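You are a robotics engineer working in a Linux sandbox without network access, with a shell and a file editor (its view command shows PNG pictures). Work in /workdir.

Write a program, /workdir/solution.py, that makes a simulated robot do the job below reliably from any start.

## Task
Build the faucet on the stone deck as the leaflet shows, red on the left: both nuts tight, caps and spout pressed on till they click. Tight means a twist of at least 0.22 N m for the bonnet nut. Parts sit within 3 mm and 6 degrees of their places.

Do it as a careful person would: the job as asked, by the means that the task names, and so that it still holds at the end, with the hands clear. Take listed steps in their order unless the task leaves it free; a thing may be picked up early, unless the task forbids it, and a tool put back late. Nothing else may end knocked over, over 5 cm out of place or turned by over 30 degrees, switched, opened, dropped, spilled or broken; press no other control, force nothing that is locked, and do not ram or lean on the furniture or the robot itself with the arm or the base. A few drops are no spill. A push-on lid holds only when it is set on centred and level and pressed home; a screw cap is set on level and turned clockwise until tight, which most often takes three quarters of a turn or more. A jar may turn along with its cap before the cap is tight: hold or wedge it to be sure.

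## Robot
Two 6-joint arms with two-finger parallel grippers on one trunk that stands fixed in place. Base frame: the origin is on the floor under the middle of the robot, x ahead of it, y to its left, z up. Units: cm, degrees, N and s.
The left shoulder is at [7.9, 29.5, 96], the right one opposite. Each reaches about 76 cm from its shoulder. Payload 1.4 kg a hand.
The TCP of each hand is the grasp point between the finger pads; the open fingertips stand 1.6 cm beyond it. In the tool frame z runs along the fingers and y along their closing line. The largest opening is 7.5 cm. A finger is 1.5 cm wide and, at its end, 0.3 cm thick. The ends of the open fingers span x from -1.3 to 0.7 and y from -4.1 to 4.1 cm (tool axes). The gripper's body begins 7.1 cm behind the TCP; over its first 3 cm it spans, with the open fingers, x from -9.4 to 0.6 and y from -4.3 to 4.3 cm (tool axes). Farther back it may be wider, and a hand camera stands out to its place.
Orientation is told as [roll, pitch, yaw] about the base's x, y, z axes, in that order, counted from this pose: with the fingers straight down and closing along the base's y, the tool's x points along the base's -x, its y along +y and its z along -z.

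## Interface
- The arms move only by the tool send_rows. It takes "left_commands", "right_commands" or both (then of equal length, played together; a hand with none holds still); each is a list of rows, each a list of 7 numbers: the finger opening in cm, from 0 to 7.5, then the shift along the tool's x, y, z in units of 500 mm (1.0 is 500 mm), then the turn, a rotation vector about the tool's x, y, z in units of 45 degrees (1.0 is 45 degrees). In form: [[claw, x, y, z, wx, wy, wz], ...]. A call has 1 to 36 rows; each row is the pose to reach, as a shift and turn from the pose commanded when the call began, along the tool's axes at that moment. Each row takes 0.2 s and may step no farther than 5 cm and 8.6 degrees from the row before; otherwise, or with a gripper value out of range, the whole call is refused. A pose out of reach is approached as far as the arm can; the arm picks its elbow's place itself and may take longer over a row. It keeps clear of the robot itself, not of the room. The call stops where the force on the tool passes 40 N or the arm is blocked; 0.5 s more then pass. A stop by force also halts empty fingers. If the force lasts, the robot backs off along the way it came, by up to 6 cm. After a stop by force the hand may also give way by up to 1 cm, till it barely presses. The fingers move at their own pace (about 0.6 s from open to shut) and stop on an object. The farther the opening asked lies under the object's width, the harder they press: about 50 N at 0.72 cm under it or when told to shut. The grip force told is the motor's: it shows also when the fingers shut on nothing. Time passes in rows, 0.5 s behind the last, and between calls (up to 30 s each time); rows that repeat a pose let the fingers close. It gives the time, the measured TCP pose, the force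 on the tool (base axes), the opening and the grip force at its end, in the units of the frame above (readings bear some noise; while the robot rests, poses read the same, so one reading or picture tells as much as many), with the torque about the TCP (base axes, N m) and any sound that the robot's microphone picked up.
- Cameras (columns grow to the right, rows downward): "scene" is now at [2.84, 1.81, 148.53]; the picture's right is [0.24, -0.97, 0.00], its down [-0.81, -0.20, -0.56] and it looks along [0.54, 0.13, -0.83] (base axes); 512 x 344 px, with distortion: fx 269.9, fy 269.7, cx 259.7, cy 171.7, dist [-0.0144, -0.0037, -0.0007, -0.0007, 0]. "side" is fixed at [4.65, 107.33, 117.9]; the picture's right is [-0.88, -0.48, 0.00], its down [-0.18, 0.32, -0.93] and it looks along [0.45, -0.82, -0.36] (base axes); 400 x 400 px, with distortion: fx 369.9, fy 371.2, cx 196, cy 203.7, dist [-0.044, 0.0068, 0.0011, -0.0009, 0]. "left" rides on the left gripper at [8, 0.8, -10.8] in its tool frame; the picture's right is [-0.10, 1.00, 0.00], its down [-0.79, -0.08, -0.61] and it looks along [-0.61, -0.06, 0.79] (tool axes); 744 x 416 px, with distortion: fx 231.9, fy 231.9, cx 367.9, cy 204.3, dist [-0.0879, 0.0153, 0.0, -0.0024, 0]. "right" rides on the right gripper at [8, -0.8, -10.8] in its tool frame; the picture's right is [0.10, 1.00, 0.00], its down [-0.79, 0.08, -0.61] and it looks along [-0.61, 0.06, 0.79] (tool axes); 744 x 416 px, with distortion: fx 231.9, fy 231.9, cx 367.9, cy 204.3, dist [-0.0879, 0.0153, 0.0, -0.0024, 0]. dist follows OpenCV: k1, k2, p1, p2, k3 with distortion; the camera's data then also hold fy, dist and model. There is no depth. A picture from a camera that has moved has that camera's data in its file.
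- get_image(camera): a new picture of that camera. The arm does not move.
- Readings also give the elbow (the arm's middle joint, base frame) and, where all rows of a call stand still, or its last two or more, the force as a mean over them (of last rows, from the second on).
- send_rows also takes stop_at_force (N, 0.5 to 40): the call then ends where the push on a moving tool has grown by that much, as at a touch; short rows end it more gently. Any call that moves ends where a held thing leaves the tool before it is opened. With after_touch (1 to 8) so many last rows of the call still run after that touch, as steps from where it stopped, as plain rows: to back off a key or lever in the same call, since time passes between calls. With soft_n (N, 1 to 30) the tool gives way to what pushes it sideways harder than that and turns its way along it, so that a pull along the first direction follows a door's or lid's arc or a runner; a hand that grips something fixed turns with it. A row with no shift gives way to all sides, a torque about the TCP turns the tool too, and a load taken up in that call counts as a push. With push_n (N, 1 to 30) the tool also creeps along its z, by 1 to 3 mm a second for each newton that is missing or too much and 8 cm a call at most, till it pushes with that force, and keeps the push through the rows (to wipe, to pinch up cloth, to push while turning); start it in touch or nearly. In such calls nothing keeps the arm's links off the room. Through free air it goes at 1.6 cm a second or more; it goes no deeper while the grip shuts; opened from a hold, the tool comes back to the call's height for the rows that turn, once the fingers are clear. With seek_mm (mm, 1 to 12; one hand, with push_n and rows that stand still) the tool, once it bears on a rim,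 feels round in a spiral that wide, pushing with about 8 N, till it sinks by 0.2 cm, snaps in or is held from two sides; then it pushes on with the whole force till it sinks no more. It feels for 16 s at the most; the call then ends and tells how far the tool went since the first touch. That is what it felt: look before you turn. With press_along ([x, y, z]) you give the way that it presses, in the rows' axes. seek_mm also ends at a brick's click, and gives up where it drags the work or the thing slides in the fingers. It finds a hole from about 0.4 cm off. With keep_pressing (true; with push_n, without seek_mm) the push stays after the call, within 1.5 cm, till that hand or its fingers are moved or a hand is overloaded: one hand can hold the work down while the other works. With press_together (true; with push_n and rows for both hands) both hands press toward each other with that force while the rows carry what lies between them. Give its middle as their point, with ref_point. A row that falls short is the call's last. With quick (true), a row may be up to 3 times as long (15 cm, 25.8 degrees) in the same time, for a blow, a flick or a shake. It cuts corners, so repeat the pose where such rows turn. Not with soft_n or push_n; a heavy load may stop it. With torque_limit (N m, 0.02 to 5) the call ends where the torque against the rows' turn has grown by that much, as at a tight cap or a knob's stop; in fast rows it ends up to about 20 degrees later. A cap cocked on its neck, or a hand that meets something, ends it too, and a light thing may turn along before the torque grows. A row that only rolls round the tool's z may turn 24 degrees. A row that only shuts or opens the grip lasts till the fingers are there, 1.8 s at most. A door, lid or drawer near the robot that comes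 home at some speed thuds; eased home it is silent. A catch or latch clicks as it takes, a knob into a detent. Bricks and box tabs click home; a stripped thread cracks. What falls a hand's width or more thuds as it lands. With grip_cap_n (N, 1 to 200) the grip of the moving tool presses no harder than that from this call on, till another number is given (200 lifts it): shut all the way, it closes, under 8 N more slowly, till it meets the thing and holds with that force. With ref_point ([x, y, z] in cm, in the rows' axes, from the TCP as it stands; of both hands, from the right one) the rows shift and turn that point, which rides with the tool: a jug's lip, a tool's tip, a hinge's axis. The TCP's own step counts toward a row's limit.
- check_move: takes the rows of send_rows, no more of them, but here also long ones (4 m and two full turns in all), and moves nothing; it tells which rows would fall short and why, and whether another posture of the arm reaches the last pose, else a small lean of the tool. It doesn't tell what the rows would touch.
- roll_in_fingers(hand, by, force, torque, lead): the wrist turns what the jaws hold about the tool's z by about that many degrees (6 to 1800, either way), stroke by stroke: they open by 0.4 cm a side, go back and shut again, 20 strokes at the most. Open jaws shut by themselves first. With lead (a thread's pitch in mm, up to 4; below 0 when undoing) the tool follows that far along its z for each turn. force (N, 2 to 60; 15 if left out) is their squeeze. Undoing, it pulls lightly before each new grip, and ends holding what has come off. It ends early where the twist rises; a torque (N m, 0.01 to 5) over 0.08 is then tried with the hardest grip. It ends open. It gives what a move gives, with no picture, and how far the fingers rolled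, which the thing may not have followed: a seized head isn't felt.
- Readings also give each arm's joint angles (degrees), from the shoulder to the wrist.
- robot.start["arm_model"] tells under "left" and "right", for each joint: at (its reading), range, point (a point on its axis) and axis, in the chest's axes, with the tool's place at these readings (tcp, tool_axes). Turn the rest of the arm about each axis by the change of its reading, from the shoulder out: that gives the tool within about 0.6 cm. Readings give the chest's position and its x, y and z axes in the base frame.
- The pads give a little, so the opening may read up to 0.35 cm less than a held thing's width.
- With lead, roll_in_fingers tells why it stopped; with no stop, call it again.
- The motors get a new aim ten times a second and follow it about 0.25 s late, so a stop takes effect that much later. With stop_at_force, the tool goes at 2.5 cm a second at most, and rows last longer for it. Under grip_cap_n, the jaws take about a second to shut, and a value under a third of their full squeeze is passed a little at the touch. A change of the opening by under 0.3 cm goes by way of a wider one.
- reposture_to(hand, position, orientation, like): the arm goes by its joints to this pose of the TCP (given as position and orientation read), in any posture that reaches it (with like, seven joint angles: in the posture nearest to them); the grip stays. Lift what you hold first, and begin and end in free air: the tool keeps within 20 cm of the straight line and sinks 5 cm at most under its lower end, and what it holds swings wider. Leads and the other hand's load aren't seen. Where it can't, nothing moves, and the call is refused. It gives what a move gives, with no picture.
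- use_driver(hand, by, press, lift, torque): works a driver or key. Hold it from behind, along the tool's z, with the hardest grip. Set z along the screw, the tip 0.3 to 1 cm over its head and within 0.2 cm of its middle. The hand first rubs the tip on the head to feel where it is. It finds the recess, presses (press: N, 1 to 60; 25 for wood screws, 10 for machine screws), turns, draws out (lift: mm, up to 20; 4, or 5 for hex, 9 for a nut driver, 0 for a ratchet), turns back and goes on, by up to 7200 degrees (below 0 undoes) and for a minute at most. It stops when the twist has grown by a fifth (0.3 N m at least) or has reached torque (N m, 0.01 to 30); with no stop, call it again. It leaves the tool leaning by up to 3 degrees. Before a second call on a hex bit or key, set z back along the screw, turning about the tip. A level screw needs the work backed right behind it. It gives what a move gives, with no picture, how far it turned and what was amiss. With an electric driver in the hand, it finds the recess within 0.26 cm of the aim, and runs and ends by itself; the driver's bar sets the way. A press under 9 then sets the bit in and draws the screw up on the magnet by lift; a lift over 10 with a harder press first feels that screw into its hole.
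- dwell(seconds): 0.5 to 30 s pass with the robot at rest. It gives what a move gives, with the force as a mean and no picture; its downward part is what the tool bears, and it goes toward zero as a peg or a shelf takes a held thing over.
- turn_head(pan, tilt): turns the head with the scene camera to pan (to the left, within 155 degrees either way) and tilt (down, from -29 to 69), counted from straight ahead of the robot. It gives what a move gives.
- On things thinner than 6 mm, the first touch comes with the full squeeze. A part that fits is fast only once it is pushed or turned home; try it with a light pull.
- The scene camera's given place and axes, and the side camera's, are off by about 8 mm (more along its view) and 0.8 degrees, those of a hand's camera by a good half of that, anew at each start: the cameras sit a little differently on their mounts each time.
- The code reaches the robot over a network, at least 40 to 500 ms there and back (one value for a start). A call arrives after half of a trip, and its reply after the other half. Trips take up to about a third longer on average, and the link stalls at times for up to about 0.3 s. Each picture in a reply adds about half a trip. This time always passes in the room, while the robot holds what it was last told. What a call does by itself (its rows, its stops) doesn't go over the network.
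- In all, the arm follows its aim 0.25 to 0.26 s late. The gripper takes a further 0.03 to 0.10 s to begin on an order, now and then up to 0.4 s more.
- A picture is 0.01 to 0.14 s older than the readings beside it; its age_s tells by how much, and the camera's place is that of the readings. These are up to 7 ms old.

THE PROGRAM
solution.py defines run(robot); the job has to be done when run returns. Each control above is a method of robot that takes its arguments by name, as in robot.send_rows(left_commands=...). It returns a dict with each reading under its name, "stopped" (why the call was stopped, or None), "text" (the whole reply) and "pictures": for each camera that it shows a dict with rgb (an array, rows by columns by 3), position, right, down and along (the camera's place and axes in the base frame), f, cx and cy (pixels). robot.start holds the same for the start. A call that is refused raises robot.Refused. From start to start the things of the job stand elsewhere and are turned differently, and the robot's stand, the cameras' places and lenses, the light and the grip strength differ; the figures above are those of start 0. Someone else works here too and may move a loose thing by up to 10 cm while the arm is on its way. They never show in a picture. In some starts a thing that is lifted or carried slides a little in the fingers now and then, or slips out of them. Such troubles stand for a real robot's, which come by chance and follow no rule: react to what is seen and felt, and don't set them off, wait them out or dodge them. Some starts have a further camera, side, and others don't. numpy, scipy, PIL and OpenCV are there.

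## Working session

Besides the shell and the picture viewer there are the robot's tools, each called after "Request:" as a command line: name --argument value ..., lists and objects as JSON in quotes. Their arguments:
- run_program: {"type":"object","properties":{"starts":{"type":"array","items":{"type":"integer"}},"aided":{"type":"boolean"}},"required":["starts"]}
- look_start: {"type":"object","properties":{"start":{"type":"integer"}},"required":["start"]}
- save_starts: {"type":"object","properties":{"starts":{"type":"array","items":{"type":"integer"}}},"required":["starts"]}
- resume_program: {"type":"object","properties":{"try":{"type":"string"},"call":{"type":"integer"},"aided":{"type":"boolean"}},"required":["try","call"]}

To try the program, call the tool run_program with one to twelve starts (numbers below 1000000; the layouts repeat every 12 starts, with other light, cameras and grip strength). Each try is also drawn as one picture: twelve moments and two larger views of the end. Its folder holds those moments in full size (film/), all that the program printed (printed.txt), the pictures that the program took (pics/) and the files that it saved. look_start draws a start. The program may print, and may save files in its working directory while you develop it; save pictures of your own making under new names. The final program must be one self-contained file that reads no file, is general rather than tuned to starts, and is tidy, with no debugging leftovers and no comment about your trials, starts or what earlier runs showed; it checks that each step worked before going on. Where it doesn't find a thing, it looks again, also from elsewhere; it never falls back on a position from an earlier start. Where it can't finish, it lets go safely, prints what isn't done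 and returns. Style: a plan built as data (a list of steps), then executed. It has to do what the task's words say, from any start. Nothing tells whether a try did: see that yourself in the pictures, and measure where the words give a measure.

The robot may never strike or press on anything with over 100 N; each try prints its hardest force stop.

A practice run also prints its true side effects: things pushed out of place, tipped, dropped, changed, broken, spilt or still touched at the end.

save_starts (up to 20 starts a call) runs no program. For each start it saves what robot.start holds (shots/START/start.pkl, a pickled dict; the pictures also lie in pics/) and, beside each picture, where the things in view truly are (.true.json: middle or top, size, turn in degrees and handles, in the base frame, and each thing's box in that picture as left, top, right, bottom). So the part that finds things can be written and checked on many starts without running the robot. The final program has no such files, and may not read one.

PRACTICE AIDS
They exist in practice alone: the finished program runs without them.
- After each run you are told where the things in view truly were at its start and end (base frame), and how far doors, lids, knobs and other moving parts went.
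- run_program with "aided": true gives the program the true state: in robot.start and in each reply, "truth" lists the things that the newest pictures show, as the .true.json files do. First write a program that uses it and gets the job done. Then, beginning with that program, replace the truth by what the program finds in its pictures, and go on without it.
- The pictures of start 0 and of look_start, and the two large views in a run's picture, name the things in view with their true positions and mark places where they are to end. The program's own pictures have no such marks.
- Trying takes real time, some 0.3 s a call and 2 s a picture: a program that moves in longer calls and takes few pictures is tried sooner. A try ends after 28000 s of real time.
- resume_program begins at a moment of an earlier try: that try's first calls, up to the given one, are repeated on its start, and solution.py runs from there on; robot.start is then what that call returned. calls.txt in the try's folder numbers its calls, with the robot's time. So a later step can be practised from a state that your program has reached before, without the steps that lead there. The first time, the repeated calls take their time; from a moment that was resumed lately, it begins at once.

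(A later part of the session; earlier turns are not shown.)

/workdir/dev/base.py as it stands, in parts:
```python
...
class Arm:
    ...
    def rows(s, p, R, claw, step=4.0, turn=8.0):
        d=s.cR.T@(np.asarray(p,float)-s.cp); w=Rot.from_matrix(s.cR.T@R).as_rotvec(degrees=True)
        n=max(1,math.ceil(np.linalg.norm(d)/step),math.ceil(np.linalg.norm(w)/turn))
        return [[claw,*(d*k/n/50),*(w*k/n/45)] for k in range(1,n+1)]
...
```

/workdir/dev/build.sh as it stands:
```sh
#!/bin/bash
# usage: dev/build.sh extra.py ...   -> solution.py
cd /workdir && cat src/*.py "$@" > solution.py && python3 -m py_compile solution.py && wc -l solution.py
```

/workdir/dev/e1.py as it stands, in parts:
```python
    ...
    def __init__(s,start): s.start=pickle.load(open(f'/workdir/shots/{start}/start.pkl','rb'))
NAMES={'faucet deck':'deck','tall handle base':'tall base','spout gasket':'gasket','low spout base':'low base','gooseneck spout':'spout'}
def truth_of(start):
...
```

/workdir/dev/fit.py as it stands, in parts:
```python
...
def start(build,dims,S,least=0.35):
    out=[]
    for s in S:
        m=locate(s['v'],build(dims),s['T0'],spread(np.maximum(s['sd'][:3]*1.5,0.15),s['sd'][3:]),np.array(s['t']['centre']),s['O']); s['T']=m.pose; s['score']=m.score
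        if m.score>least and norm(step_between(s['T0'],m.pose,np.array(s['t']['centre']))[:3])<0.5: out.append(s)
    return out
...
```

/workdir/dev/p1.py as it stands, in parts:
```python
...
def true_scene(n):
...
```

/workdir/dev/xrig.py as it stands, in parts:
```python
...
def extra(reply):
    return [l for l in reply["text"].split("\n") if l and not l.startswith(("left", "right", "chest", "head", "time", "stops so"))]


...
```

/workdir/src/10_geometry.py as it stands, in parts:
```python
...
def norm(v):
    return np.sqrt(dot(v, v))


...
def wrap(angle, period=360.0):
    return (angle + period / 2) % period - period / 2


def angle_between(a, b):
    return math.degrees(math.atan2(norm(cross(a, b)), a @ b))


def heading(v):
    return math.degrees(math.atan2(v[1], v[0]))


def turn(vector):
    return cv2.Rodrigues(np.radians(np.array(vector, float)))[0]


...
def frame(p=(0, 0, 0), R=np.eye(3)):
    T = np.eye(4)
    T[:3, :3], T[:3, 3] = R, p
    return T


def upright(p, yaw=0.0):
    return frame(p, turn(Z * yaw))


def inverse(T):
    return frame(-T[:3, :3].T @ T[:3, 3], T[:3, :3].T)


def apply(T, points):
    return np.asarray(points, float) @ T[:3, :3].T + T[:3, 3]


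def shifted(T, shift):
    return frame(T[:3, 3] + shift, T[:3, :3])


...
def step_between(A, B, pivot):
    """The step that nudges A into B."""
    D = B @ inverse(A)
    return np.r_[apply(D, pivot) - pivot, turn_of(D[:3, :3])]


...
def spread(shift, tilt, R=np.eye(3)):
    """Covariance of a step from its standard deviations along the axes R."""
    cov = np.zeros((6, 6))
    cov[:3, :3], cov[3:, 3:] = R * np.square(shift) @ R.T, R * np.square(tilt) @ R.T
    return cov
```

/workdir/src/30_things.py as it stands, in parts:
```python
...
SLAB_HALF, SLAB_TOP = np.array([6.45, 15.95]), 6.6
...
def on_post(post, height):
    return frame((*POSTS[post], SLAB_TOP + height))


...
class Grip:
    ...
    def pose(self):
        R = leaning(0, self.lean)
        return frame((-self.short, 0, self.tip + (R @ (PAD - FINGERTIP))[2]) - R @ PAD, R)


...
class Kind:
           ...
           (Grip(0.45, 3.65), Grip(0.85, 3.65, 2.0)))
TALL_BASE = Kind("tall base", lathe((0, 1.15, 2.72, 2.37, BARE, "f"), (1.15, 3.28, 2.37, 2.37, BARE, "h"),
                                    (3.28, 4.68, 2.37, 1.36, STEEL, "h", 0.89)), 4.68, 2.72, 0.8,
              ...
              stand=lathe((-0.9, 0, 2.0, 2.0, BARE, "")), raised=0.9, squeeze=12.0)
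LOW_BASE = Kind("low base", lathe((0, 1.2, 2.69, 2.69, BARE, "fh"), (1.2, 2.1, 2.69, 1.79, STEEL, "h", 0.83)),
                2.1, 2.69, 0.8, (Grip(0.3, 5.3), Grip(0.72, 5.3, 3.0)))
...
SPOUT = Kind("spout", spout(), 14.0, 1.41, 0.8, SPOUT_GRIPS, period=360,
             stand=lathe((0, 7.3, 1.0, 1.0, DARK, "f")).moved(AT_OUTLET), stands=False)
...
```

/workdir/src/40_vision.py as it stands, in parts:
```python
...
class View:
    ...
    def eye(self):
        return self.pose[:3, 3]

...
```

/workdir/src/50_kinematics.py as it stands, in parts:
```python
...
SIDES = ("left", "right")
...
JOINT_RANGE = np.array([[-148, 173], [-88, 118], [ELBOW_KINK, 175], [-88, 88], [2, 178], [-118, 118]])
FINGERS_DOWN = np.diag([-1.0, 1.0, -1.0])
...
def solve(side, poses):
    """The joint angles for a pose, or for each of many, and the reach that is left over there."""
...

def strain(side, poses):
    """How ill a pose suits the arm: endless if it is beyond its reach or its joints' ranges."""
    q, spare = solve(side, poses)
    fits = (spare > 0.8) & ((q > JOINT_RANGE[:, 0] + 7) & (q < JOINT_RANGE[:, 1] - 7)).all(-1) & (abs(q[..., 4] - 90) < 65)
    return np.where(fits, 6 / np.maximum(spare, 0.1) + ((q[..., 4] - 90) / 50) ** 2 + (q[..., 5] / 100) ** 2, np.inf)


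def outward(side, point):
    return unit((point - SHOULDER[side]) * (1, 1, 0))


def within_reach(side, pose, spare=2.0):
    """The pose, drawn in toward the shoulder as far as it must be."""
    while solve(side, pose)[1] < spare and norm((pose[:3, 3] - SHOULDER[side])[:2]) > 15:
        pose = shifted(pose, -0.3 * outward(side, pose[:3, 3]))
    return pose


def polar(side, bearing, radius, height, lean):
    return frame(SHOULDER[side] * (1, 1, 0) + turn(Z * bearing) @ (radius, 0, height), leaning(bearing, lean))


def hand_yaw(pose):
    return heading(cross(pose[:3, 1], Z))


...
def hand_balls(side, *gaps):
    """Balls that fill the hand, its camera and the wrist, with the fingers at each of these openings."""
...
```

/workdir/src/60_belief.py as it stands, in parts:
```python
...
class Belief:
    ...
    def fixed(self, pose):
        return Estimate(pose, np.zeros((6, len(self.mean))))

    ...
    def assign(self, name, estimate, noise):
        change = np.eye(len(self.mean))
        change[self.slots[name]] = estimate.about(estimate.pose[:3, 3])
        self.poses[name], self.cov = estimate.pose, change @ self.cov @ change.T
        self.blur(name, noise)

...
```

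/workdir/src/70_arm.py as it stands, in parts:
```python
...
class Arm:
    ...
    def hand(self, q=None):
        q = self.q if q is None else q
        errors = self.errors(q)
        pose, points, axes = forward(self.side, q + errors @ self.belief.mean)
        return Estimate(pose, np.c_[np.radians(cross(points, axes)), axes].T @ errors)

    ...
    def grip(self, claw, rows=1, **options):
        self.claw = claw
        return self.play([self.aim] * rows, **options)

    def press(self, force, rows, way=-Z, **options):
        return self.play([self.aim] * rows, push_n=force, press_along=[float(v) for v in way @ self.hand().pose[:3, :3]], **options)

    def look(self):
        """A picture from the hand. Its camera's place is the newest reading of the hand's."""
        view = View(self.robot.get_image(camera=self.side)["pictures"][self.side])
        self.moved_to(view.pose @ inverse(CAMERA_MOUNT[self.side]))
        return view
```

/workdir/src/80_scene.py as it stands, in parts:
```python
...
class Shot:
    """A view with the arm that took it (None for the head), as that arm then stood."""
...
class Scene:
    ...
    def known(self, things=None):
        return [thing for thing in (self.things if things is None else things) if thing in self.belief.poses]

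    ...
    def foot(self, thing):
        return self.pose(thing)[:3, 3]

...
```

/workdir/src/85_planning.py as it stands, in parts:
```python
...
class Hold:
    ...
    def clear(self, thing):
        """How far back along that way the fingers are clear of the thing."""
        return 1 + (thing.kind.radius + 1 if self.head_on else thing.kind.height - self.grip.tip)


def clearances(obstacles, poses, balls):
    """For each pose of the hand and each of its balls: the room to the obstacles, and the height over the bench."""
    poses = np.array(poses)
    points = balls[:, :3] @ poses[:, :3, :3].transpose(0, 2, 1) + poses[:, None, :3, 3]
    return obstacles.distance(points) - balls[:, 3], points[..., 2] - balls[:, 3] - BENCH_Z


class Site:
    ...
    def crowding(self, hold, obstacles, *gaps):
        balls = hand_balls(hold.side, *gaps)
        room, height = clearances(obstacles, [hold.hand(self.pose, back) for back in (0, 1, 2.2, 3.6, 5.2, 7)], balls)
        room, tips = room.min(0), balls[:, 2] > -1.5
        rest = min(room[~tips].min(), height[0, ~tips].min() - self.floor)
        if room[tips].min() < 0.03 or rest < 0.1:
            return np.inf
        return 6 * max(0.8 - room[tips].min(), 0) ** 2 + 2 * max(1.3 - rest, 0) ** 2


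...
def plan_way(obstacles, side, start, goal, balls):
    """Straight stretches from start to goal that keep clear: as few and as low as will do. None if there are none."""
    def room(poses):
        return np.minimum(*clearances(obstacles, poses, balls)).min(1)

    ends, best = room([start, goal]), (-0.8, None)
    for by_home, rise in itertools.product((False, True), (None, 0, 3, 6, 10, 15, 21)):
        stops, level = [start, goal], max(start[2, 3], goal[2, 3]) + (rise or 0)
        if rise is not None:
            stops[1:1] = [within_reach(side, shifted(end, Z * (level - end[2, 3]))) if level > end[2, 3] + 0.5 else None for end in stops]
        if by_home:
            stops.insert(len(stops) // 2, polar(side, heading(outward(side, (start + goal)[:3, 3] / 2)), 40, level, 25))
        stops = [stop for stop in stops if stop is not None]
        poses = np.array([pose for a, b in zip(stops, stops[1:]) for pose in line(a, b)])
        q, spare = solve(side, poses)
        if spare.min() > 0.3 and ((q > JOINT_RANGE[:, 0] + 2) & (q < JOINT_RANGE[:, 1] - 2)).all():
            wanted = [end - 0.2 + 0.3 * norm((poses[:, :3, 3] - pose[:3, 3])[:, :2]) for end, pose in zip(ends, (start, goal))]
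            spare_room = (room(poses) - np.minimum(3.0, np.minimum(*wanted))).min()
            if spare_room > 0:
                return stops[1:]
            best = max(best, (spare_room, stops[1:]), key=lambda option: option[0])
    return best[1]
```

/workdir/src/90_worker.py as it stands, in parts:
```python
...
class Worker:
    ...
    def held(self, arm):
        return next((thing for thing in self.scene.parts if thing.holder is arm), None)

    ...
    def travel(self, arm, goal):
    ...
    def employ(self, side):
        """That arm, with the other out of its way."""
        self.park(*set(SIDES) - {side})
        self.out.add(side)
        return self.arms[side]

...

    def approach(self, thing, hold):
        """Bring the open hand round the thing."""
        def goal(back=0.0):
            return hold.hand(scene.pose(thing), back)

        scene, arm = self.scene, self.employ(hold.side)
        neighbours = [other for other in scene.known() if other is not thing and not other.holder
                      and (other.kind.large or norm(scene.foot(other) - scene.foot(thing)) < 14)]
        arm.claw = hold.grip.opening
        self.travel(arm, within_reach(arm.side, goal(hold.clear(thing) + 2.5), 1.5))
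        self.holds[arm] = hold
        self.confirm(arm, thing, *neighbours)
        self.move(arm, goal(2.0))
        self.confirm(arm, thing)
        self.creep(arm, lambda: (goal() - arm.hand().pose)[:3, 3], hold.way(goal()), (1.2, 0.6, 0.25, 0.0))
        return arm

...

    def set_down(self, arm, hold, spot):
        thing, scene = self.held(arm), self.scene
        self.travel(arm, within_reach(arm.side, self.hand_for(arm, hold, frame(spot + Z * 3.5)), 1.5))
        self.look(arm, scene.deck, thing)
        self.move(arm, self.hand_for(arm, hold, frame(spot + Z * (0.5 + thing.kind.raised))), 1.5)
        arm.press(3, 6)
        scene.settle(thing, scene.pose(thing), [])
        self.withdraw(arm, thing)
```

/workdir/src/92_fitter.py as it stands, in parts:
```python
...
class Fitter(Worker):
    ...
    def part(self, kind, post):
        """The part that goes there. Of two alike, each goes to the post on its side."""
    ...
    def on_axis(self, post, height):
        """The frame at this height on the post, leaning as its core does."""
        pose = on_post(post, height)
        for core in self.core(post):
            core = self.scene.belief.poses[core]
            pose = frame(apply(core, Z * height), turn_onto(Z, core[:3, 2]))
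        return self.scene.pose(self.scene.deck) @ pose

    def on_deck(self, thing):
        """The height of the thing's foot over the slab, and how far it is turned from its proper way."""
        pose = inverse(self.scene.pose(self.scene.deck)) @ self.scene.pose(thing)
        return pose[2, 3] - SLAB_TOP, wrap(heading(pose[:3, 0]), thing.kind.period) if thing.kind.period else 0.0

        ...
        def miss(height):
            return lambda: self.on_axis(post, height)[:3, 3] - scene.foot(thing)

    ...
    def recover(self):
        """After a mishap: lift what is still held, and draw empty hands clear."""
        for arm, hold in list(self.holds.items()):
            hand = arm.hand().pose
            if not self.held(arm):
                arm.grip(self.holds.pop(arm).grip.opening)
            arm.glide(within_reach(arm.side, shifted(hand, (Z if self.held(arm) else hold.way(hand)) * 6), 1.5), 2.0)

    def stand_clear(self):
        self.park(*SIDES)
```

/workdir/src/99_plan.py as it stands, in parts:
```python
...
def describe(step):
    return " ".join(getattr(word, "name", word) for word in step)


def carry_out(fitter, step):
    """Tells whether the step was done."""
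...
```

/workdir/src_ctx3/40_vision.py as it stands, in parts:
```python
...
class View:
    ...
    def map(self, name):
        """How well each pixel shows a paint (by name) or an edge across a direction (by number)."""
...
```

```bash
cd /workdir; cat > dev/spy.py <<'EOF'


import pickle, time, os, io, traceback
np.set_printoptions(precision=2, suppress=True, linewidth=250)
TRUE_NAME = {'deck': 'faucet deck', 'tall base': 'tall handle base', 'gasket': 'spout gasket', 'low base': 'low spout base', 'spout': 'gooseneck spout'}
RESUME = None
ONLY = None
_print = print
def print(*a):
    with open("trace.txt", "a") as f: _print(*a, file=f)


class Spy:
    def __init__(self, robot):
        self._r, self.start, self.Refused, self.calls, self.truth, self.time, self.log, self.looks = robot, robot.start, robot.Refused, 0, None, 0, [], []
    def __getattr__(self, name):
        if name.startswith("__"): raise AttributeError(name)
        f = getattr(self._r, name)
        def call(**kw):
            self.calls += 1
            r = f(**kw); self.time = r.get("time", self.time)
            if name == "get_image": self.truth, self.pic = r.get("truth"), r["pictures"][kw["camera"]]
            else:
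                self.last = r
                ex = [l for l in r["text"].split("\n") if l and not l.startswith(("left", "right", "chest", "head", "time", "stops so"))]
                if ex: print(f"    [{self.calls}]", " | ".join(ex)[:260])
            return r
        return call


def true_of(w, thing):
    sc = w.scene; c = apply(sc.pose(thing), (-4.05 if thing.kind is SPOUT else 0, 0, thing.kind.height / 2))
    ts = [t for t in w.robot.truth or [] if t["name"] == TRUE_NAME.get(thing.kind.name, thing.kind.name)]
    return (min(ts, key=lambda t: norm(np.array(t["centre"]) - c)) if ts else None), c


def gauge(w):
    t, c = true_of(w, w.scene.deck)
    if t: w.true_deck = upright((*t["centre"][:2], 74), t["yaw"] + 90)
    return w.true_deck @ inverse(w.scene.pose(w.scene.deck)) if hasattr(w, "true_deck") else np.eye(4)


def tell(w, thing):
    t, c = true_of(w, thing)
    if not t: return "(no truth)"
    G = gauge(w); e = apply(G, c) - t["centre"]; s = f"err {e} tilt {t['tilt']}/{angle_between(w.scene.pose(thing)[:3, 2], Z):.0f}"
    if thing.kind.period: s += f" yawerr {wrap(heading((G @ w.scene.pose(thing))[:3, 0]) - t['yaw'] - 90, thing.kind.period):.0f}"
    if thing.holder is not None and hasattr(w, "true_deck"):
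        s += f" deckpos {apply(inverse(w.true_deck), t['centre'])[:2]} foot {t['foot_top_z'][0] - 74 - SLAB_TOP:.1f}"
        if thing.kind.period: s += f" yaw {wrap(t['yaw'] + 90 - heading(w.true_deck[:3, 0]), thing.kind.period):.0f}"
    return s


def patch(cls, name):
    def deco(f):
        old = getattr(cls, name)
        setattr(cls, name, lambda self, *a, **k: f(old, self, *a, **k))
    return deco

SCORES = []
@patch(Scene, "match")
def _(old, self, shot, thing, *a, **k):
    r = old(self, shot, thing, *a, **k); SCORES.append((thing, r[0].score / thing.kind.plain, r[0].share)); return r


class Keeper(pickle.Pickler):
    def persistent_id(self, obj):
        if isinstance(obj, Spy): return "robot"
        if isinstance(obj, (type, Kind)) and getattr(obj, "__module__", "") == Kind.__module__ or isinstance(obj, Kind):
            for k, v in globals().items():
                if v is obj: return k

def dumps(obj):
    f = io.BytesIO(); Keeper(f).dump(obj); return f.getvalue()

def loads(data, robot=None):
    u = pickle.Unpickler(io.BytesIO(data)); u.persistent_load = lambda k: robot if k == "robot" else globals()[k]; return u.load()


@patch(Worker, "look")
def _(old, self, arm, *things):
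    SCORES.clear(); shot = Shot(arm.look(), arm, arm.q, arm.gap)
    os.makedirs("looks", exist_ok=True)
    pic = dict(self.robot.pic); pic["rgb"] = cv2.imencode(".png", pic["rgb"][..., ::-1])[1]
    open(f"looks/{self.robot.calls:04d}.pkl", "wb").write(dumps(dict(pic=pic, worker=self, side=arm.side, things=things, truth=self.robot.truth)))
    arm.look = lambda: shot.view
    try: shot, seen = old(self, arm, *things)
    finally: del arm.look
    if things:
        main = things[-1]; sc = lambda t: "/".join(f"{s:.2f}" for th, s, sh in SCORES if th is t)
        print(f"    look[{self.robot.calls}]", " ".join(f"{''.join(x[0] for x in t.kind.name.split())}:{'-' if seen.get(t) is None else 'FT'[int(seen[t])]}{sc(t)}" for t in things), tell(self, main) if main in seen else "")
    return shot, seen

def hold_text(h, T):
    H = h.hand(T); return f"{h.side} lean {h.grip.lean} tip {h.grip.tip} off {wrap(hand_yaw(H) - heading(outward(h.side, T[:3, 3]))):.0f} spare {solve(h.side, H)[1]:.1f}{' head-on' * h.head_on}"

@patch(Worker, "approach")
def _(old, self, thing, hold):
    print(f"  approach {thing.kind.name} at {self.scene.foot(thing)}", hold_text(hold, self.scene.pose(thing))); return old(self, thing, hold)

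@patch(Worker, "creep")
def _(old, self, arm, miss, way, backs):
    n = self.robot.calls; old(self, arm, miss, way, backs); print(f"    crept in {self.robot.calls - n}, miss", miss() + way * backs[-1])

@patch(Worker, "shut")
def _(old, self, arm, thing):
    try: old(self, arm, thing)
    finally: print(f"    shut gap {arm.gap} force {self.robot.last[arm.side + '_gripper_force']}")

@patch(Worker, "set_down")
def _(old, self, arm, hold, spot):
    print(f"  set_down at {spot}", hold_text(hold, frame(spot))); return old(self, arm, hold, spot)

@patch(Fitter, "insert")
def _(old, self, arm, hold, post):
    print(f"  insert", hold_text(hold, self.on_axis(post, SEATS[self.held(arm).kind].height))); return old(self, arm, hold, post)

@patch(Fitter, "swing")
def _(old, self, arm, pose, angle, **o):
    r = old(self, arm, pose, angle, **o)
    if o: print(f"    swung to {wrap(hand_yaw(arm.hand().pose) - hand_yaw(self.holds[arm].hand(pose))):.0f} of {angle:.0f} F {arm.force} T {arm.torque} gap {arm.gap}")
    return r

@patch(Arm, "press")
def _(old, self, force, rows, *a, **o):
    r = old(self, force, rows, *a, **o); w = self.robot.worker; th = w.held(self)
    print(f"    press[{self.robot.calls}] {force} {o or ''} F {self.force} gap {self.gap}", "foot", apply(inverse(w.scene.pose(w.scene.deck)), w.scene.foot(th)) - Z * SLAB_TOP if th else "")
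    return r

@patch(Arm, "play")
def _(old, self, aims, **o):
    lost = self.aim_lost; r = old(self, aims, **o)
    self.robot.log.append(dict(call=self.robot.calls, side=self.side, aim=aims[-1], lost=lost, read=self.read, F=self.force, T=self.torque, gap=self.gap, o=o, n=len(aims), stopped=r["stopped"], t=r["time"]))
    return r

@patch(Worker, "survey")
def _(old, self, things):
    try: old(self, things)
    finally:
        sc = self.scene; print("  surveyed, missing:", [t.kind.name for t in sc.things if not sc.known([t])])
        if self.robot.truth and sc.known([sc.deck]):
            G = gauge(self); print("  off:", [(t.kind.name, round(norm(apply(G, c) - tr["centre"]), 1)) for t in sc.known(sc.parts) for tr, c in [true_of(self, t)] if tr and norm(apply(G, c) - tr["centre"]) > 0.7])


def checkpoint(fitter, index):
    open(f"state_{index}.pkl", "wb").write(dumps((fitter, fitter.robot.calls))); pickle.dump(fitter.robot.log, open("moves.pkl", "wb"))


def run(robot):
    spy = Spy(robot); first = 0; start = int(os.getcwd().split("start")[-1])
    if RESUME:
        fitter, spy.calls = loads(open(f"/workdir/runs/{RESUME[0]}/state_{RESUME[1]}.pkl", "rb").read(), spy); first = RESUME[1]
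    else: fitter = Fitter(spy)
    spy.worker = fitter; failed = []
    try:
        for index, step in enumerate(PLAN):
            if index < first or ONLY and not ONLY(start, index, step): continue
            checkpoint(fitter, index); print(f"STEP {index} {describe(step)} call {spy.calls} t {spy.time} cpu {time.process_time():.0f}")
            if not carry_out(fitter, step): failed.append(index); print("FAILED", index); break
        carry_out(fitter, ("stand_clear",))
    except Exception: print(traceback.format_exc()); failed.append("crash")
    checkpoint(fitter, "end"); print("END", failed, f"calls {spy.calls} t {spy.time} cpu {time.process_time():.0f}"); _print("END", failed, f"calls {spy.calls} t {spy.time} cpu {time.process_time():.0f}")
EOF
dev/build.sh dev/spy.py
```

```text
1967 solution.py
```

```bash
cd /workdir/dev; cat > m1.py <<'EOF'
from p1 import *
class Mock:
    class Refused(Exception): pass
    def __init__(s,n):
        s.start=pickle.load(open(f'/workdir/shots/{n}/start.pkl','rb')); s.r=dict(s.start); s.t=0; s.calls=0; s.pics=0; s.turned=0; s.minspare=9; s.room=(9,)
    def send_rows(s,left_commands=None,right_commands=None,**o):
        side='left' if left_commands else 'right'; rows=left_commands or right_commands; arm=s.w.arms[side]; prev=np.eye(4); s.calls+=1
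        assert 1<=len(rows)<=36
        for r in rows:
            T=frame(np.array(r[1:4])*50,turn(np.array(r[4:])*45)); st=step_between(prev,T,prev[:3,3]); prev=T
            assert norm(st[:3])<=5 and norm(st[3:])<=8.6,st
            q,sp=solve(side,arm.aim@T); s.minspare=min(s.minspare,sp)
            assert ((q>JOINT_RANGE[:,0])&(q<JOINT_RANGE[:,1])).all(),q
        P=arm.aim@T; text=''; stopped=None; th=s.w.held(arm)
        if 'push_n' in o and th and s.w.leg.spot is None:
            P=shifted(P,Z*(SEATS[th.kind].height+th.kind.raised-s.w.on_deck(th)[0])); text='heard: snap'*(o['push_n']>20)
        s.r[side+'_ft_torque']=[0,0,0]
        if 'torque_limit' in o:
            s.turned+=1
            if s.turned%9==0 and o['torque_limit']<0.2: s.r[side+'_ft_torque']=[0,0,0.7]
        s.r[side+'_position']=P[:3,3]; s.r[side+'_orientation']=Rotation.from_matrix(P[:3,:3]@FINGERS_DOWN).as_euler('xyz',degrees=True)
        s.r[side+'_finger_gap']=rows[-1][0] or s.w.holds[arm].grip.width-0.1; s.t+=0.2*len(rows)+0.8
        return dict(s.r,text=text,stopped=stopped)
def look(self,arm,*things):
    self.robot.pics+=1; return None,{t:True for t in things}
Worker.look=look
def mock(n):
    rb=Mock(n); f=Fitter(rb); rb.w=f; sc,put=true_scene(n); t0=time.process_time()
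    for a,b in zip(sc.things,f.scene.things):
        if sc.known([a]): f.scene.belief.assign(b,f.scene.belief.fixed(sc.pose(a)),spread(0.1,0.1))
    for pan,los in ROUNDS:
        for side in SIDES:
            for b,r,l in los[side]: f.travel(f.employ(side),within_reach(side,polar(side,b,r,98,l)))
    for step in PLAN[1:]+[("stand_clear",)]:
        if not carry_out(f,step):
            th=f.part(*step[1:]); th.holder=f.scene.deck; f.scene.belief.poses[th]=on_post(step[2],SEATS[step[1]].height)
    print(n,f'calls {rb.calls} pics {rb.pics} t {rb.t:.0f} cpu {time.process_time()-t0:.0f} minspare {rb.minspare:.2f}',flush=True)
if __name__=='__main__':
    for n in map(int,sys.argv[1:]): mock(n)
EOF
python3 m1.py 0 1 2 3 4 5 > /tmp/a 2>&1 & python3 m1.py 6 7 8 9 10 11 > /tmp/b 2>&1; wait; cat /tmp/a /tmp/b | uniq
```

```text
0 calls 452 pics 109 t 832 cpu 16 minspare 2.02
fit tall base cold: the tall base is out of reach
1 calls 467 pics 112 t 844 cpu 16 minspare 1.51
2 calls 456 pics 109 t 848 cpu 18 minspare 2.04
3 calls 452 pics 109 t 839 cpu 14 minspare 2.01
4 calls 456 pics 109 t 856 cpu 10 minspare 1.87
Traceback (most recent call last):
  File "/workdir/dev/m1.py", line 39, in <module>
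    for n in map(int,sys.argv[1:]): mock(n)
                                    ~~~~^^^
  File "/workdir/dev/m1.py", line 35, in mock
    if not carry_out(f,step):
           ~~~~~~~~~^^^^^^^^
  File "/workdir/src/99_plan.py", line 39, in carry_out
    getattr(fitter, step[0])(*step[1:])
    ~~~~~~~~~~~~~~~~~~~~~~~~^^^^^^^^^^^
  File "/workdir/src/92_fitter.py", line 187, in square
    self.leave(arm, thing, post, height)
    ~~~~~~~~~~^^^^^^^^^^^^^^^^^^^^^^^^^^
  File "/workdir/src/92_fitter.py", line 125, in leave
    self.withdraw(arm, thing)
    ~~~~~~~~~~~~~^^^^^^^^^^^^
  File "/workdir/src/90_worker.py", line 183, in withdraw
    self.move(arm, within_reach(arm.side, shifted(hand, hold.way(hand) * back), 1.0))
    ~~~~~~~~~^^^^^^^^^^^^^^^^^^^^^^^^^^^^^^^^^^^^^^^^^^^^^^^^^^^^^^^^^^^^^^^^^^^^^^^^
  File "/workdir/src/90_worker.py", line 40, in move
    self.checked(arm, arm.glide(goal, pace))
                      ~~~~~~~~~^^^^^^^^^^^^
  File "/workdir/src/70_arm.py", line 87, in glide
    return self.follow([self.joints_for(pose) for pose in line(self.hand().pose, goal)], pace, **options)
           ~~~~~~~~~~~^^^^^^^^^^^^^^^^^^^^^^^^^^^^^^^^^^^^^^^^^^^^^^^^^^^^^^^^^^^^^^^^^^^^^^^^^^^^^^^^^^^
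  File "/workdir/src/70_arm.py", line 83, in follow
    return self.play(rows, **options)
           ~~~~~~~~~^^^^^^^^^^^^^^^^^
  File "/workdir/src/70_arm.py", line 55, in play
    reply = self.robot.send_rows(**{self.side + "_commands": rows}, **options)
  File "/workdir/dev/m1.py", line 13, in send_rows
    assert ((q>JOINT_RANGE[:,0])&(q<JOINT_RANGE[:,1])).all(),q
           ~~~~~~~~~~~~~~~~~~~~~~~~~~~~~~~~~~~~~~~~~~~~~~~^^
AssertionError: [ -0.52  40.47  42.71  88.61  61.04 -73.4 ]
6 calls 453 pics 109 t 859 cpu 14 minspare 1.28
7 calls 456 pics 109 t 861 cpu 15 minspare 2.04
8 calls 454 pics 109 t 850 cpu 18 minspare 1.77
9 calls 469 pics 113 t 886 cpu 23 minspare 0.95
10 calls 466 pics 113 t 865 cpu 13 minspare 2.13
fit tall base cold: the tall base is out of reach
fit low base shank: the low base is out of reach
11 calls 409 pics 95 t 776 cpu 12 minspare 1.60
```

```bash
cd /workdir; python3 - <<'EOF'
p='src/50_kinematics.py'; s=open(p).read()
s=s.replace('''def strain(side, poses):''','''def in_range(q, margin):
    return ((q > JOINT_RANGE[:, 0] + margin) & (q < JOINT_RANGE[:, 1] - margin)).all(-1)


def strain(side, poses):''')
s=s.replace("(spare > 0.8) & ((q > JOINT_RANGE[:, 0] + 7) & (q < JOINT_RANGE[:, 1] - 7)).all(-1) & (abs","(spare > 0.8) & in_range(q, 7) & (abs")
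open(p,'w').write(s)
p='src/85_planning.py'; s=open(p).read()
s=s.replace("spare.min() > 0.3 and ((q > JOINT_RANGE[:, 0] + 2) & (q < JOINT_RANGE[:, 1] - 2)).all():","spare.min() > 0.3 and in_range(q, 2).all():")
s=s.replace('''        balls = hand_balls(hold.side, *gaps)
        room, height = clearances(obstacles, [hold.hand(self.pose, back) for back in (0, 1, 2.2, 3.6, 5.2, 7)], balls)
''','''        balls, poses = hand_balls(hold.side, *gaps), np.array([hold.hand(self.pose, back) for back in (0, 1, 2.2, 3.6, 5.2, 7)])
        room, height = clearances(obstacles, poses, balls)
''')
s=s.replace("if room[tips].min() < 0.03 or rest < 0.1:","if room[tips].min() < 0.03 or rest < 0.1 or not in_range(solve(hold.side, poses)[0], 3).all():")
open(p,'w').write(s)
p='dev/spy.py'; s=open(p).read()
s=s.replace('''            if not carry_out(fitter, step): failed.append(index); print("FAILED", index); break
''','''            if step[1:] in [PLAN[i][1:] for i in failed]: continue
            try: ok = carry_out(fitter, step)
            except Exception: print(traceback.format_exc()); ok = False
            if not ok:
                failed.append(index); print("FAILED", index)
                if len(failed) > 3 or index == 0 or any(fitter.held(a) for a in fitter.arms.values()): break
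                fitter.recover()
''')
open(p,'w').write(s)
EOF
cd dev; python3 m1.py 5; cd ..; dev/build.sh dev/spy.py
```

```text
square spout shank: the left hand has no clear way
square spout shank: the left hand has no clear way
square spout shank: the left hand has no clear way
square spout shank: the left hand has no clear way
square spout shank: the left hand has no clear way
press_home spout shank: the left hand has no clear way
press_home spout shank: the left hand has no clear way
press_home spout shank: the left hand has no clear way
press_home spout shank: the left hand has no clear way
press_home spout shank: the left hand has no clear way
5 calls 461 pics 112 t 854 cpu 34 minspare 2.02
1977 solution.py
```

Request:
run_program --starts '[0,2,5,6,9,10]' --aided true

```text
start 0: the program ran to its end; ended at 1291 s after 863 calls; force stops 6, the hardest at 45 N; side effects: none; picture: runs/014_start0/film.png
truly, at the start (base frame, cm): faucet deck middle [57.0, 27.3, 80.2], turned -91.0 degrees; red cartridge middle [39.1, 35.2, 77.9], turned -78.0 degrees; tall handle base middle [34.8, 20.5, 76.3], turned -80.0 degrees; cross handle middle [35.1, 43.1, 75.3], turned -15.0 degrees; blue cartridge middle [51.3, -7.4, 78.3], turned 149.0 degrees; tall handle base middle [44.5, 20.8, 76.3], turned -56.0 degrees; cross handle middle [40.8, 3.6, 75.5], turned -77.0 degrees; spout gasket middle [60.0, 63.5, 75.5], turned -90.0 degrees; low spout base middle [50.0, 62.6, 75.4], turned -67.0 degrees; lift rod middle [45.5, -12.5, 79.1], turned -90.0 degrees; bonnet nut middle [52.5, 49.9, 75.3], turned 167.0 degrees; red index cap middle [40.4, 67.5, 75.1], turned -108.0 degrees; bonnet nut middle [53.5, 0.0, 75.3], turned -90.0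 degrees; blue index cap middle [37.9, -15.4, 75.1], turned 168.0 degrees; gooseneck spout middle [57.3, -12.0, 81.4], turned -90.0 degrees; white rod cap middle [49.6, -22.3, 75.1], turned 43.0 degrees
truly, at the end (base frame, cm): faucet deck middle [57.1, 27.3, 80.2], turned -91.0 degrees; red cartridge middle [56.4, 37.5, 84.5], turned -79.0 degrees; tall handle base middle [55.9, 17.1, 82.9], turned -79.0 degrees; cross handle middle [56.3, 37.5, 86.5], turned -124.0 degrees; blue cartridge middle [55.9, 17.2, 84.5], turned 172.0 degrees; tall handle base middle [56.4, 37.5, 82.9], turned -40.0 degrees; cross handle middle [55.8, 17.2, 86.5], turned -56.0 degrees; spout gasket middle [56.0, 27.3, 80.8], turned -125.0 degrees; low spout base middle [56.0, 27.3, 82.1], turned -105.0 degrees; lift rod middle [60.9, 27.2, 85.3], turned -40.0 degrees; bonnet nut middle [56.3, 37.5, 82.7], turned 94.0 degrees; red index cap middle [56.4, 37.5, 88.4], turned 164.0 degrees; bonnet nut middle [55.9, 17.2, 82.7], turned -97.0 degrees; blue index cap middle [55.9, 17.2, 88.3], turned -126.0 degrees; gooseneck spout middle [52.0, 27.4, 90.3], turned -92.0 degrees; white rod cap middle [70.2, 22.4, 75.1], turned 82.0 degrees
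END [22, 24, 31] calls 863 t 1290.9 cpu 108

start 2: the program ran to its end; ended at 1282 s after 859 calls; force stops 9, the hardest at 44 N; side effects: none; picture: runs/014_start2/film.png
truly, at the start (base frame, cm): faucet deck middle [55.0, 16.0, 80.2], turned -90.0 degrees; red cartridge middle [64.7, 32.2, 77.9], turned 164.0 degrees; tall handle base middle [41.6, 47.8, 76.7], turned 19.0 degrees; cross handle middle [41.5, 33.6, 75.1], turned -163.0 degrees; blue cartridge middle [44.5, 15.2, 77.9], turned -170.0 degrees; tall handle base middle [46.3, -10.0, 76.7], turned -90.0 degrees; cross handle middle [36.1, -8.5, 75.5], turned -56.0 degrees; spout gasket middle [59.2, 57.0, 75.5], turned -90.0 degrees; low spout base middle [47.2, 60.2, 75.4], turned 38.0 degrees; lift rod middle [45.5, -22.5, 79.1], turned -90.0 degrees; bonnet nut middle [54.1, 46.2, 75.3], turned 8.0 degrees; red index cap middle [40.8, 59.1, 75.1], turned 105.0 degrees; bonnet nut middle [46.4, -16.6, 75.3], turned -34.0 degrees; blue index cap middle [31.3, -18.3, 74.8], turned 2.0 degrees; gooseneck spout middle [57.3, -22.0, 81.4], turned -90.0 degrees; white rod cap middle [35.2, -23.7, 75.5], turned -110.0 degrees
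truly, at the end (base frame, cm): faucet deck middle [55.0, 16.0, 80.2], turned -90.0 degrees; red cartridge middle [54.1, 26.1, 84.5], turned 151.0 degrees; tall handle base middle [54.1, 26.1, 82.9], turned -7.0 degrees; cross handle middle [43.8, 48.2, 75.5], turned -144.0 degrees; blue cartridge middle [54.1, 5.8, 84.5], turned -176.0 degrees; tall handle base middle [54.2, 5.8, 82.9], turned -75.0 degrees; cross handle middle [54.1, 5.8, 86.5], turned -1.0 degrees; spout gasket middle [54.0, 16.0, 80.8], turned -124.0 degrees; low spout base middle [54.0, 16.0, 82.1], turned -55.0 degrees; lift rod middle [58.9, 16.0, 85.3], turned -73.0 degrees; bonnet nut middle [54.1, 26.1, 82.7], turned -27.0 degrees; red index cap middle [54.1, 26.1, 88.4], turned 61.0 degrees; bonnet nut middle [54.0, 5.8, 82.7], turned -15.0 degrees; blue index cap middle [54.1, 5.8, 88.4], turned 21.0 degrees; gooseneck spout middle [57.7, -22.2, 81.4], turned -89.0 degrees; white rod cap middle [58.8, 16.6, 74.9], turned 144.0 degrees
END [15, 22, 24, 31] calls 859 t 1281.9 cpu 114

start 5: the program ran to its end; ended at 846 s after 321 calls; force stops 19, the hardest at 87 N; side effects: fa deck is still touched; picture: runs/014_start5/film.png
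truly, at the start (base frame, cm): faucet deck middle [50.6, 24.7, 80.2], turned 150.0 degrees; red cartridge middle [63.8, 45.8, 78.3], turned 90.0 degrees; tall handle base middle [46.3, 47.0, 76.7], turned -90.0 degrees; cross handle middle [37.9, 60.1, 75.5], turned -6.0 degrees; blue cartridge middle [64.2, 6.6, 77.9], turned 84.0 degrees; tall handle base middle [39.5, -27.9, 76.3], turned -72.0 degrees; cross handle middle [43.6, -0.7, 75.5], turned -9.0 degrees; spout gasket middle [60.0, 58.5, 75.5], turned -90.0 degrees; low spout base middle [48.6, 58.1, 75.4], turned -61.0 degrees; lift rod middle [45.8, -15.9, 79.1], turned -91.0 degrees; bonnet nut middle [54.4, 48.2, 75.3], turned -62.0 degrees; red index cap middle [50.4, 71.9, 74.8], turned 149.0 degrees; bonnet nut middle [56.8, -0.9, 75.3], turned 99.0 degrees; blue index cap middle [42.7, -10.8, 75.1], turned -179.0 degrees; gooseneck spout middle [57.6, -15.6, 81.4], turned -91.0 degrees; white rod cap middle [31.8, -12.4, 75.1], turned 110.0 degrees
truly, at the end (base frame, cm): faucet deck middle [52.1, 27.0, 80.2], turned 162.0 degrees; red cartridge middle [62.1, 24.8, 84.5], turned 75.0 degrees; tall handle base middle [46.3, 47.0, 76.7], turned -90.0 degrees; cross handle middle [37.9, 60.1, 75.5], turned -6.0 degrees; blue cartridge middle [42.7, 31.1, 84.5], turned 95.0 degrees; tall handle base middle [39.5, -27.9, 76.3], turned -72.0 degrees; cross handle middle [43.6, -0.7, 75.5], turned -9.0 degrees; spout gasket middle [60.0, 58.5, 75.5], turned -90.0 degrees; low spout base middle [48.6, 58.1, 75.4], turned -61.0 degrees; lift rod middle [45.8, -15.9, 79.1], turned -91.0 degrees; bonnet nut middle [42.7, 31.1, 82.7], turned -78.0 degrees; red index cap middle [50.4, 71.9, 74.8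], turned 149.0 degrees; bonnet nut middle [62.0, 24.8, 82.7], turned 146.0 degrees; blue index cap middle [42.7, -10.8, 75.1], turned -179.0 degrees; gooseneck spout middle [57.6, -15.6, 81.4], turned -91.0 degrees; white rod cap middle [31.8, -12.4, 75.1], turned 110.0 degrees
END [11, 13, 15, 18] calls 321 t 842.5 cpu 69

start 6: the program ran to its end; ended at 1428 s after 943 calls; force stops 10, the hardest at 46 N; side effects: none; picture: runs/014_start6/film.png
truly, at the start (base frame, cm): faucet deck middle [53.8, 8.1, 80.2], turned -92.0 degrees; red cartridge middle [32.0, 48.6, 78.3], turned 73.0 degrees; tall handle base middle [33.1, 17.4, 76.3], turned 135.0 degrees; cross handle middle [58.2, 30.8, 75.6], turned -152.0 degrees; blue cartridge middle [58.0, -24.6, 78.3], turned 41.0 degrees; tall handle base middle [34.3, -19.7, 76.7], turned -10.0 degrees; cross handle middle [33.4, 6.3, 75.1], turned -66.0 degrees; spout gasket middle [55.0, 43.5, 75.5], turned -90.0 degrees; low spout base middle [40.3, 45.6, 75.4], turned 10.0 degrees; lift rod middle [40.9, -32.4, 79.1], turned -91.0 degrees; bonnet nut middle [45.0, 37.0, 75.3], turned 37.0 degrees; red index cap middle [39.1, 55.3, 74.8], turned -152.0 degrees; bonnet nut middle [51.2, -22.3, 75.3], turned -138.0 degrees; blue index cap middle [44.8, -26.2, 75.1], turned 102.0 degrees; gooseneck spout middle [52.8, -32.1, 81.4], turned -91.0 degrees; white rod cap middle [47.8, -41.6, 75.1], turned -178.0 degrees
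truly, at the end (base frame, cm): faucet deck middle [54.0, 8.1, 80.2], turned -92.0 degrees; red cartridge middle [53.4, 18.2, 84.5], turned 27.0 degrees; tall handle base middle [53.3, 18.2, 82.9], turned 146.0 degrees; cross handle middle [53.3, 18.2, 86.5], turned -62.0 degrees; blue cartridge middle [52.8, -2.0, 84.5], turned 66.0 degrees; tall handle base middle [52.7, -2.1, 82.9], turned -1.0 degrees; cross handle middle [52.7, -2.0, 86.5], turned -107.0 degrees; spout gasket middle [53.1, 8.1, 80.8], turned -116.0 degrees; low spout base middle [53.0, 8.1, 82.1], turned -43.0 degrees; lift rod middle [57.9, 8.0, 85.3], turned -54.0 degrees; bonnet nut middle [53.3, 18.3, 82.7], turned -6.0 degrees; red index cap middle [53.4, 18.2, 88.4], turned 161.0 degrees; bonnet nut middle [52.7, -2.0, 82.7], turned -133.0 degrees; blue index cap middle [52.8, -2.0, 88.4], turned 139.0 degrees; gooseneck spout middle [48.9, 8.2, 90.3], turned -91.0 degrees; white rod cap middle [57.9, 8.0, 90.1], turned -137.0 degrees
END [22, 24, 31, 34] calls 943 t 1427.6 cpu 134

start 9: the program ran to its end; ended at 827 s after 419 calls; force stops 4, the hardest at 95 N; side effects: fa cross cold is still touched; picture: runs/014_start9/film.png
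truly, at the start (base frame, cm): faucet deck middle [66.1, 6.7, 80.2], turned -85.0 degrees; red cartridge middle [51.5, 15.7, 77.9], turned -14.0 degrees; tall handle base middle [48.7, 7.5, 76.3], turned -118.0 degrees; cross handle middle [47.7, 24.5, 75.1], turned -105.0 degrees; blue cartridge middle [45.3, -29.1, 77.9], turned 76.0 degrees; tall handle base middle [53.4, -44.1, 76.3], turned -72.0 degrees; cross handle middle [45.9, -12.7, 75.2], turned 45.0 degrees; spout gasket middle [69.0, 46.4, 75.5], turned -93.0 degrees; low spout base middle [55.0, 32.9, 75.4], turned -1.0 degrees; lift rod middle [58.0, -32.5, 79.1], turned -89.0 degrees; bonnet nut middle [62.6, 31.6, 75.3], turned 179.0 degrees; red index cap middle [53.5, 44.4, 75.1], turned 43.0 degrees; bonnet nut middle [61.2, -22.7, 75.3], turned 168.0 degrees; blue index cap middle [50.9, -28.9, 75.1], turned -89.0 degrees; gooseneck spout middle [69.8, -31.8, 81.4], turned -89.0 degrees; white rod cap middle [45.6, -44.5, 75.1], turned 151.0 degrees
truly, at the end (base frame, cm): faucet deck middle [65.9, 6.7, 80.2], turned -85.0 degrees; red cartridge middle [64.0, 16.7, 84.5], turned -7.0 degrees; tall handle base middle [64.1, 16.7, 82.9], turned -109.0 degrees; cross handle middle [64.0, 16.7, 86.5], turned -84.0 degrees; blue cartridge middle [65.9, -3.5, 84.5], turned 107.0 degrees; tall handle base middle [66.0, -3.5, 82.9], turned -33.0 degrees; cross handle middle [55.1, -7.7, 77.6], turned 95.0 degrees; spout gasket middle [69.0, 46.4, 75.5], turned -93.0 degrees; low spout base middle [55.0, 32.9, 75.4], turned -1.0 degrees; lift rod middle [58.0, -32.5, 79.1], turned -89.0 degrees; bonnet nut middle [64.0, 16.7, 82.7], turned 159.0 degrees; red index cap middle [53.5, 44.4, 75.1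], turned 43.0 degrees; bonnet nut middle [65.9, -3.5, 82.7], turned 140.0 degrees; blue index cap middle [50.9, -28.9, 75.1], turned -89.0 degrees; gooseneck spout middle [69.8, -31.8, 81.4], turned -89.0 degrees; white rod cap middle [45.6, -44.5, 75.1], turned 151.0 degrees
END [18] calls 419 t 826.6 cpu 70

start 10: the program ran to its end; ended at 827 s after 555 calls; force stops 6, the hardest at 47 N; side effects: none; picture: runs/014_start10/film.png
truly, at the start (base frame, cm): faucet deck middle [52.5, 17.6, 80.2], turned -85.0 degrees; red cartridge middle [50.1, 63.2, 77.9], turned 125.0 degrees; tall handle base middle [36.9, 28.0, 76.3], turned 0.0 degrees; cross handle middle [63.6, 45.7, 75.3], turned 30.0 degrees; blue cartridge middle [29.3, -33.2, 77.9], turned -51.0 degrees; tall handle base middle [35.8, 18.8, 76.3], turned 9.0 degrees; cross handle middle [33.1, 5.7, 75.1], turned -53.0 degrees; spout gasket middle [55.0, 53.5, 75.5], turned -90.0 degrees; low spout base middle [39.1, 53.9, 75.4], turned 12.0 degrees; lift rod middle [40.5, -22.5, 79.1], turned -90.0 degrees; bonnet nut middle [45.6, 39.4, 75.3], turned -75.0 degrees; red index cap middle [32.3, 63.7, 74.8], turned -54.0 degrees; bonnet nut middle [47.4, -13.1, 75.3], turned -7.0 degrees; blue index cap middle [42.0, -18.9, 75.1], turned 76.0 degrees; gooseneck spout middle [52.3, -22.0, 81.4], turned -90.0 degrees; white rod cap middle [44.1, -32.5, 75.1], turned 162.0 degrees
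truly, at the end (base frame, cm): faucet deck middle [52.5, 17.6, 80.2], turned -85.0 degrees; red cartridge middle [50.6, 27.6, 84.5], turned 87.0 degrees; tall handle base middle [50.6, 27.6, 82.9], turned 1.0 degrees; cross handle middle [50.5, 27.6, 86.5], turned 44.0 degrees; blue cartridge middle [29.3, -33.2, 77.9], turned -51.0 degrees; tall handle base middle [51.9, 7.7, 82.9], turned -2.0 degrees; cross handle middle [55.9, 6.2, 81.7], turned 25.0 degrees; spout gasket middle [55.0, 53.5, 75.5], turned -90.0 degrees; low spout base middle [39.1, 53.9, 75.4], turned 12.0 degrees; lift rod middle [40.5, -22.5, 79.1], turned -90.0 degrees; bonnet nut middle [50.6, 27.6, 82.7], turned -161.0 degrees; red index cap middle [50.6, 27.6, 88.3], turned -80.0 degrees; bonnet nut middle [47.4, -13.1, 75.3], turned -7.0 degrees; blue index cap middle [58.9, 5.7, 81.7], turned -133.0 degrees; gooseneck spout middle [52.3, -22.0, 81.4], turned -90.0 degrees; white rod cap middle [44.1, -32.5, 75.1], turned 162.0 degrees
END [3, 8, 14, 24] calls 555 t 826.9 cpu 99
```

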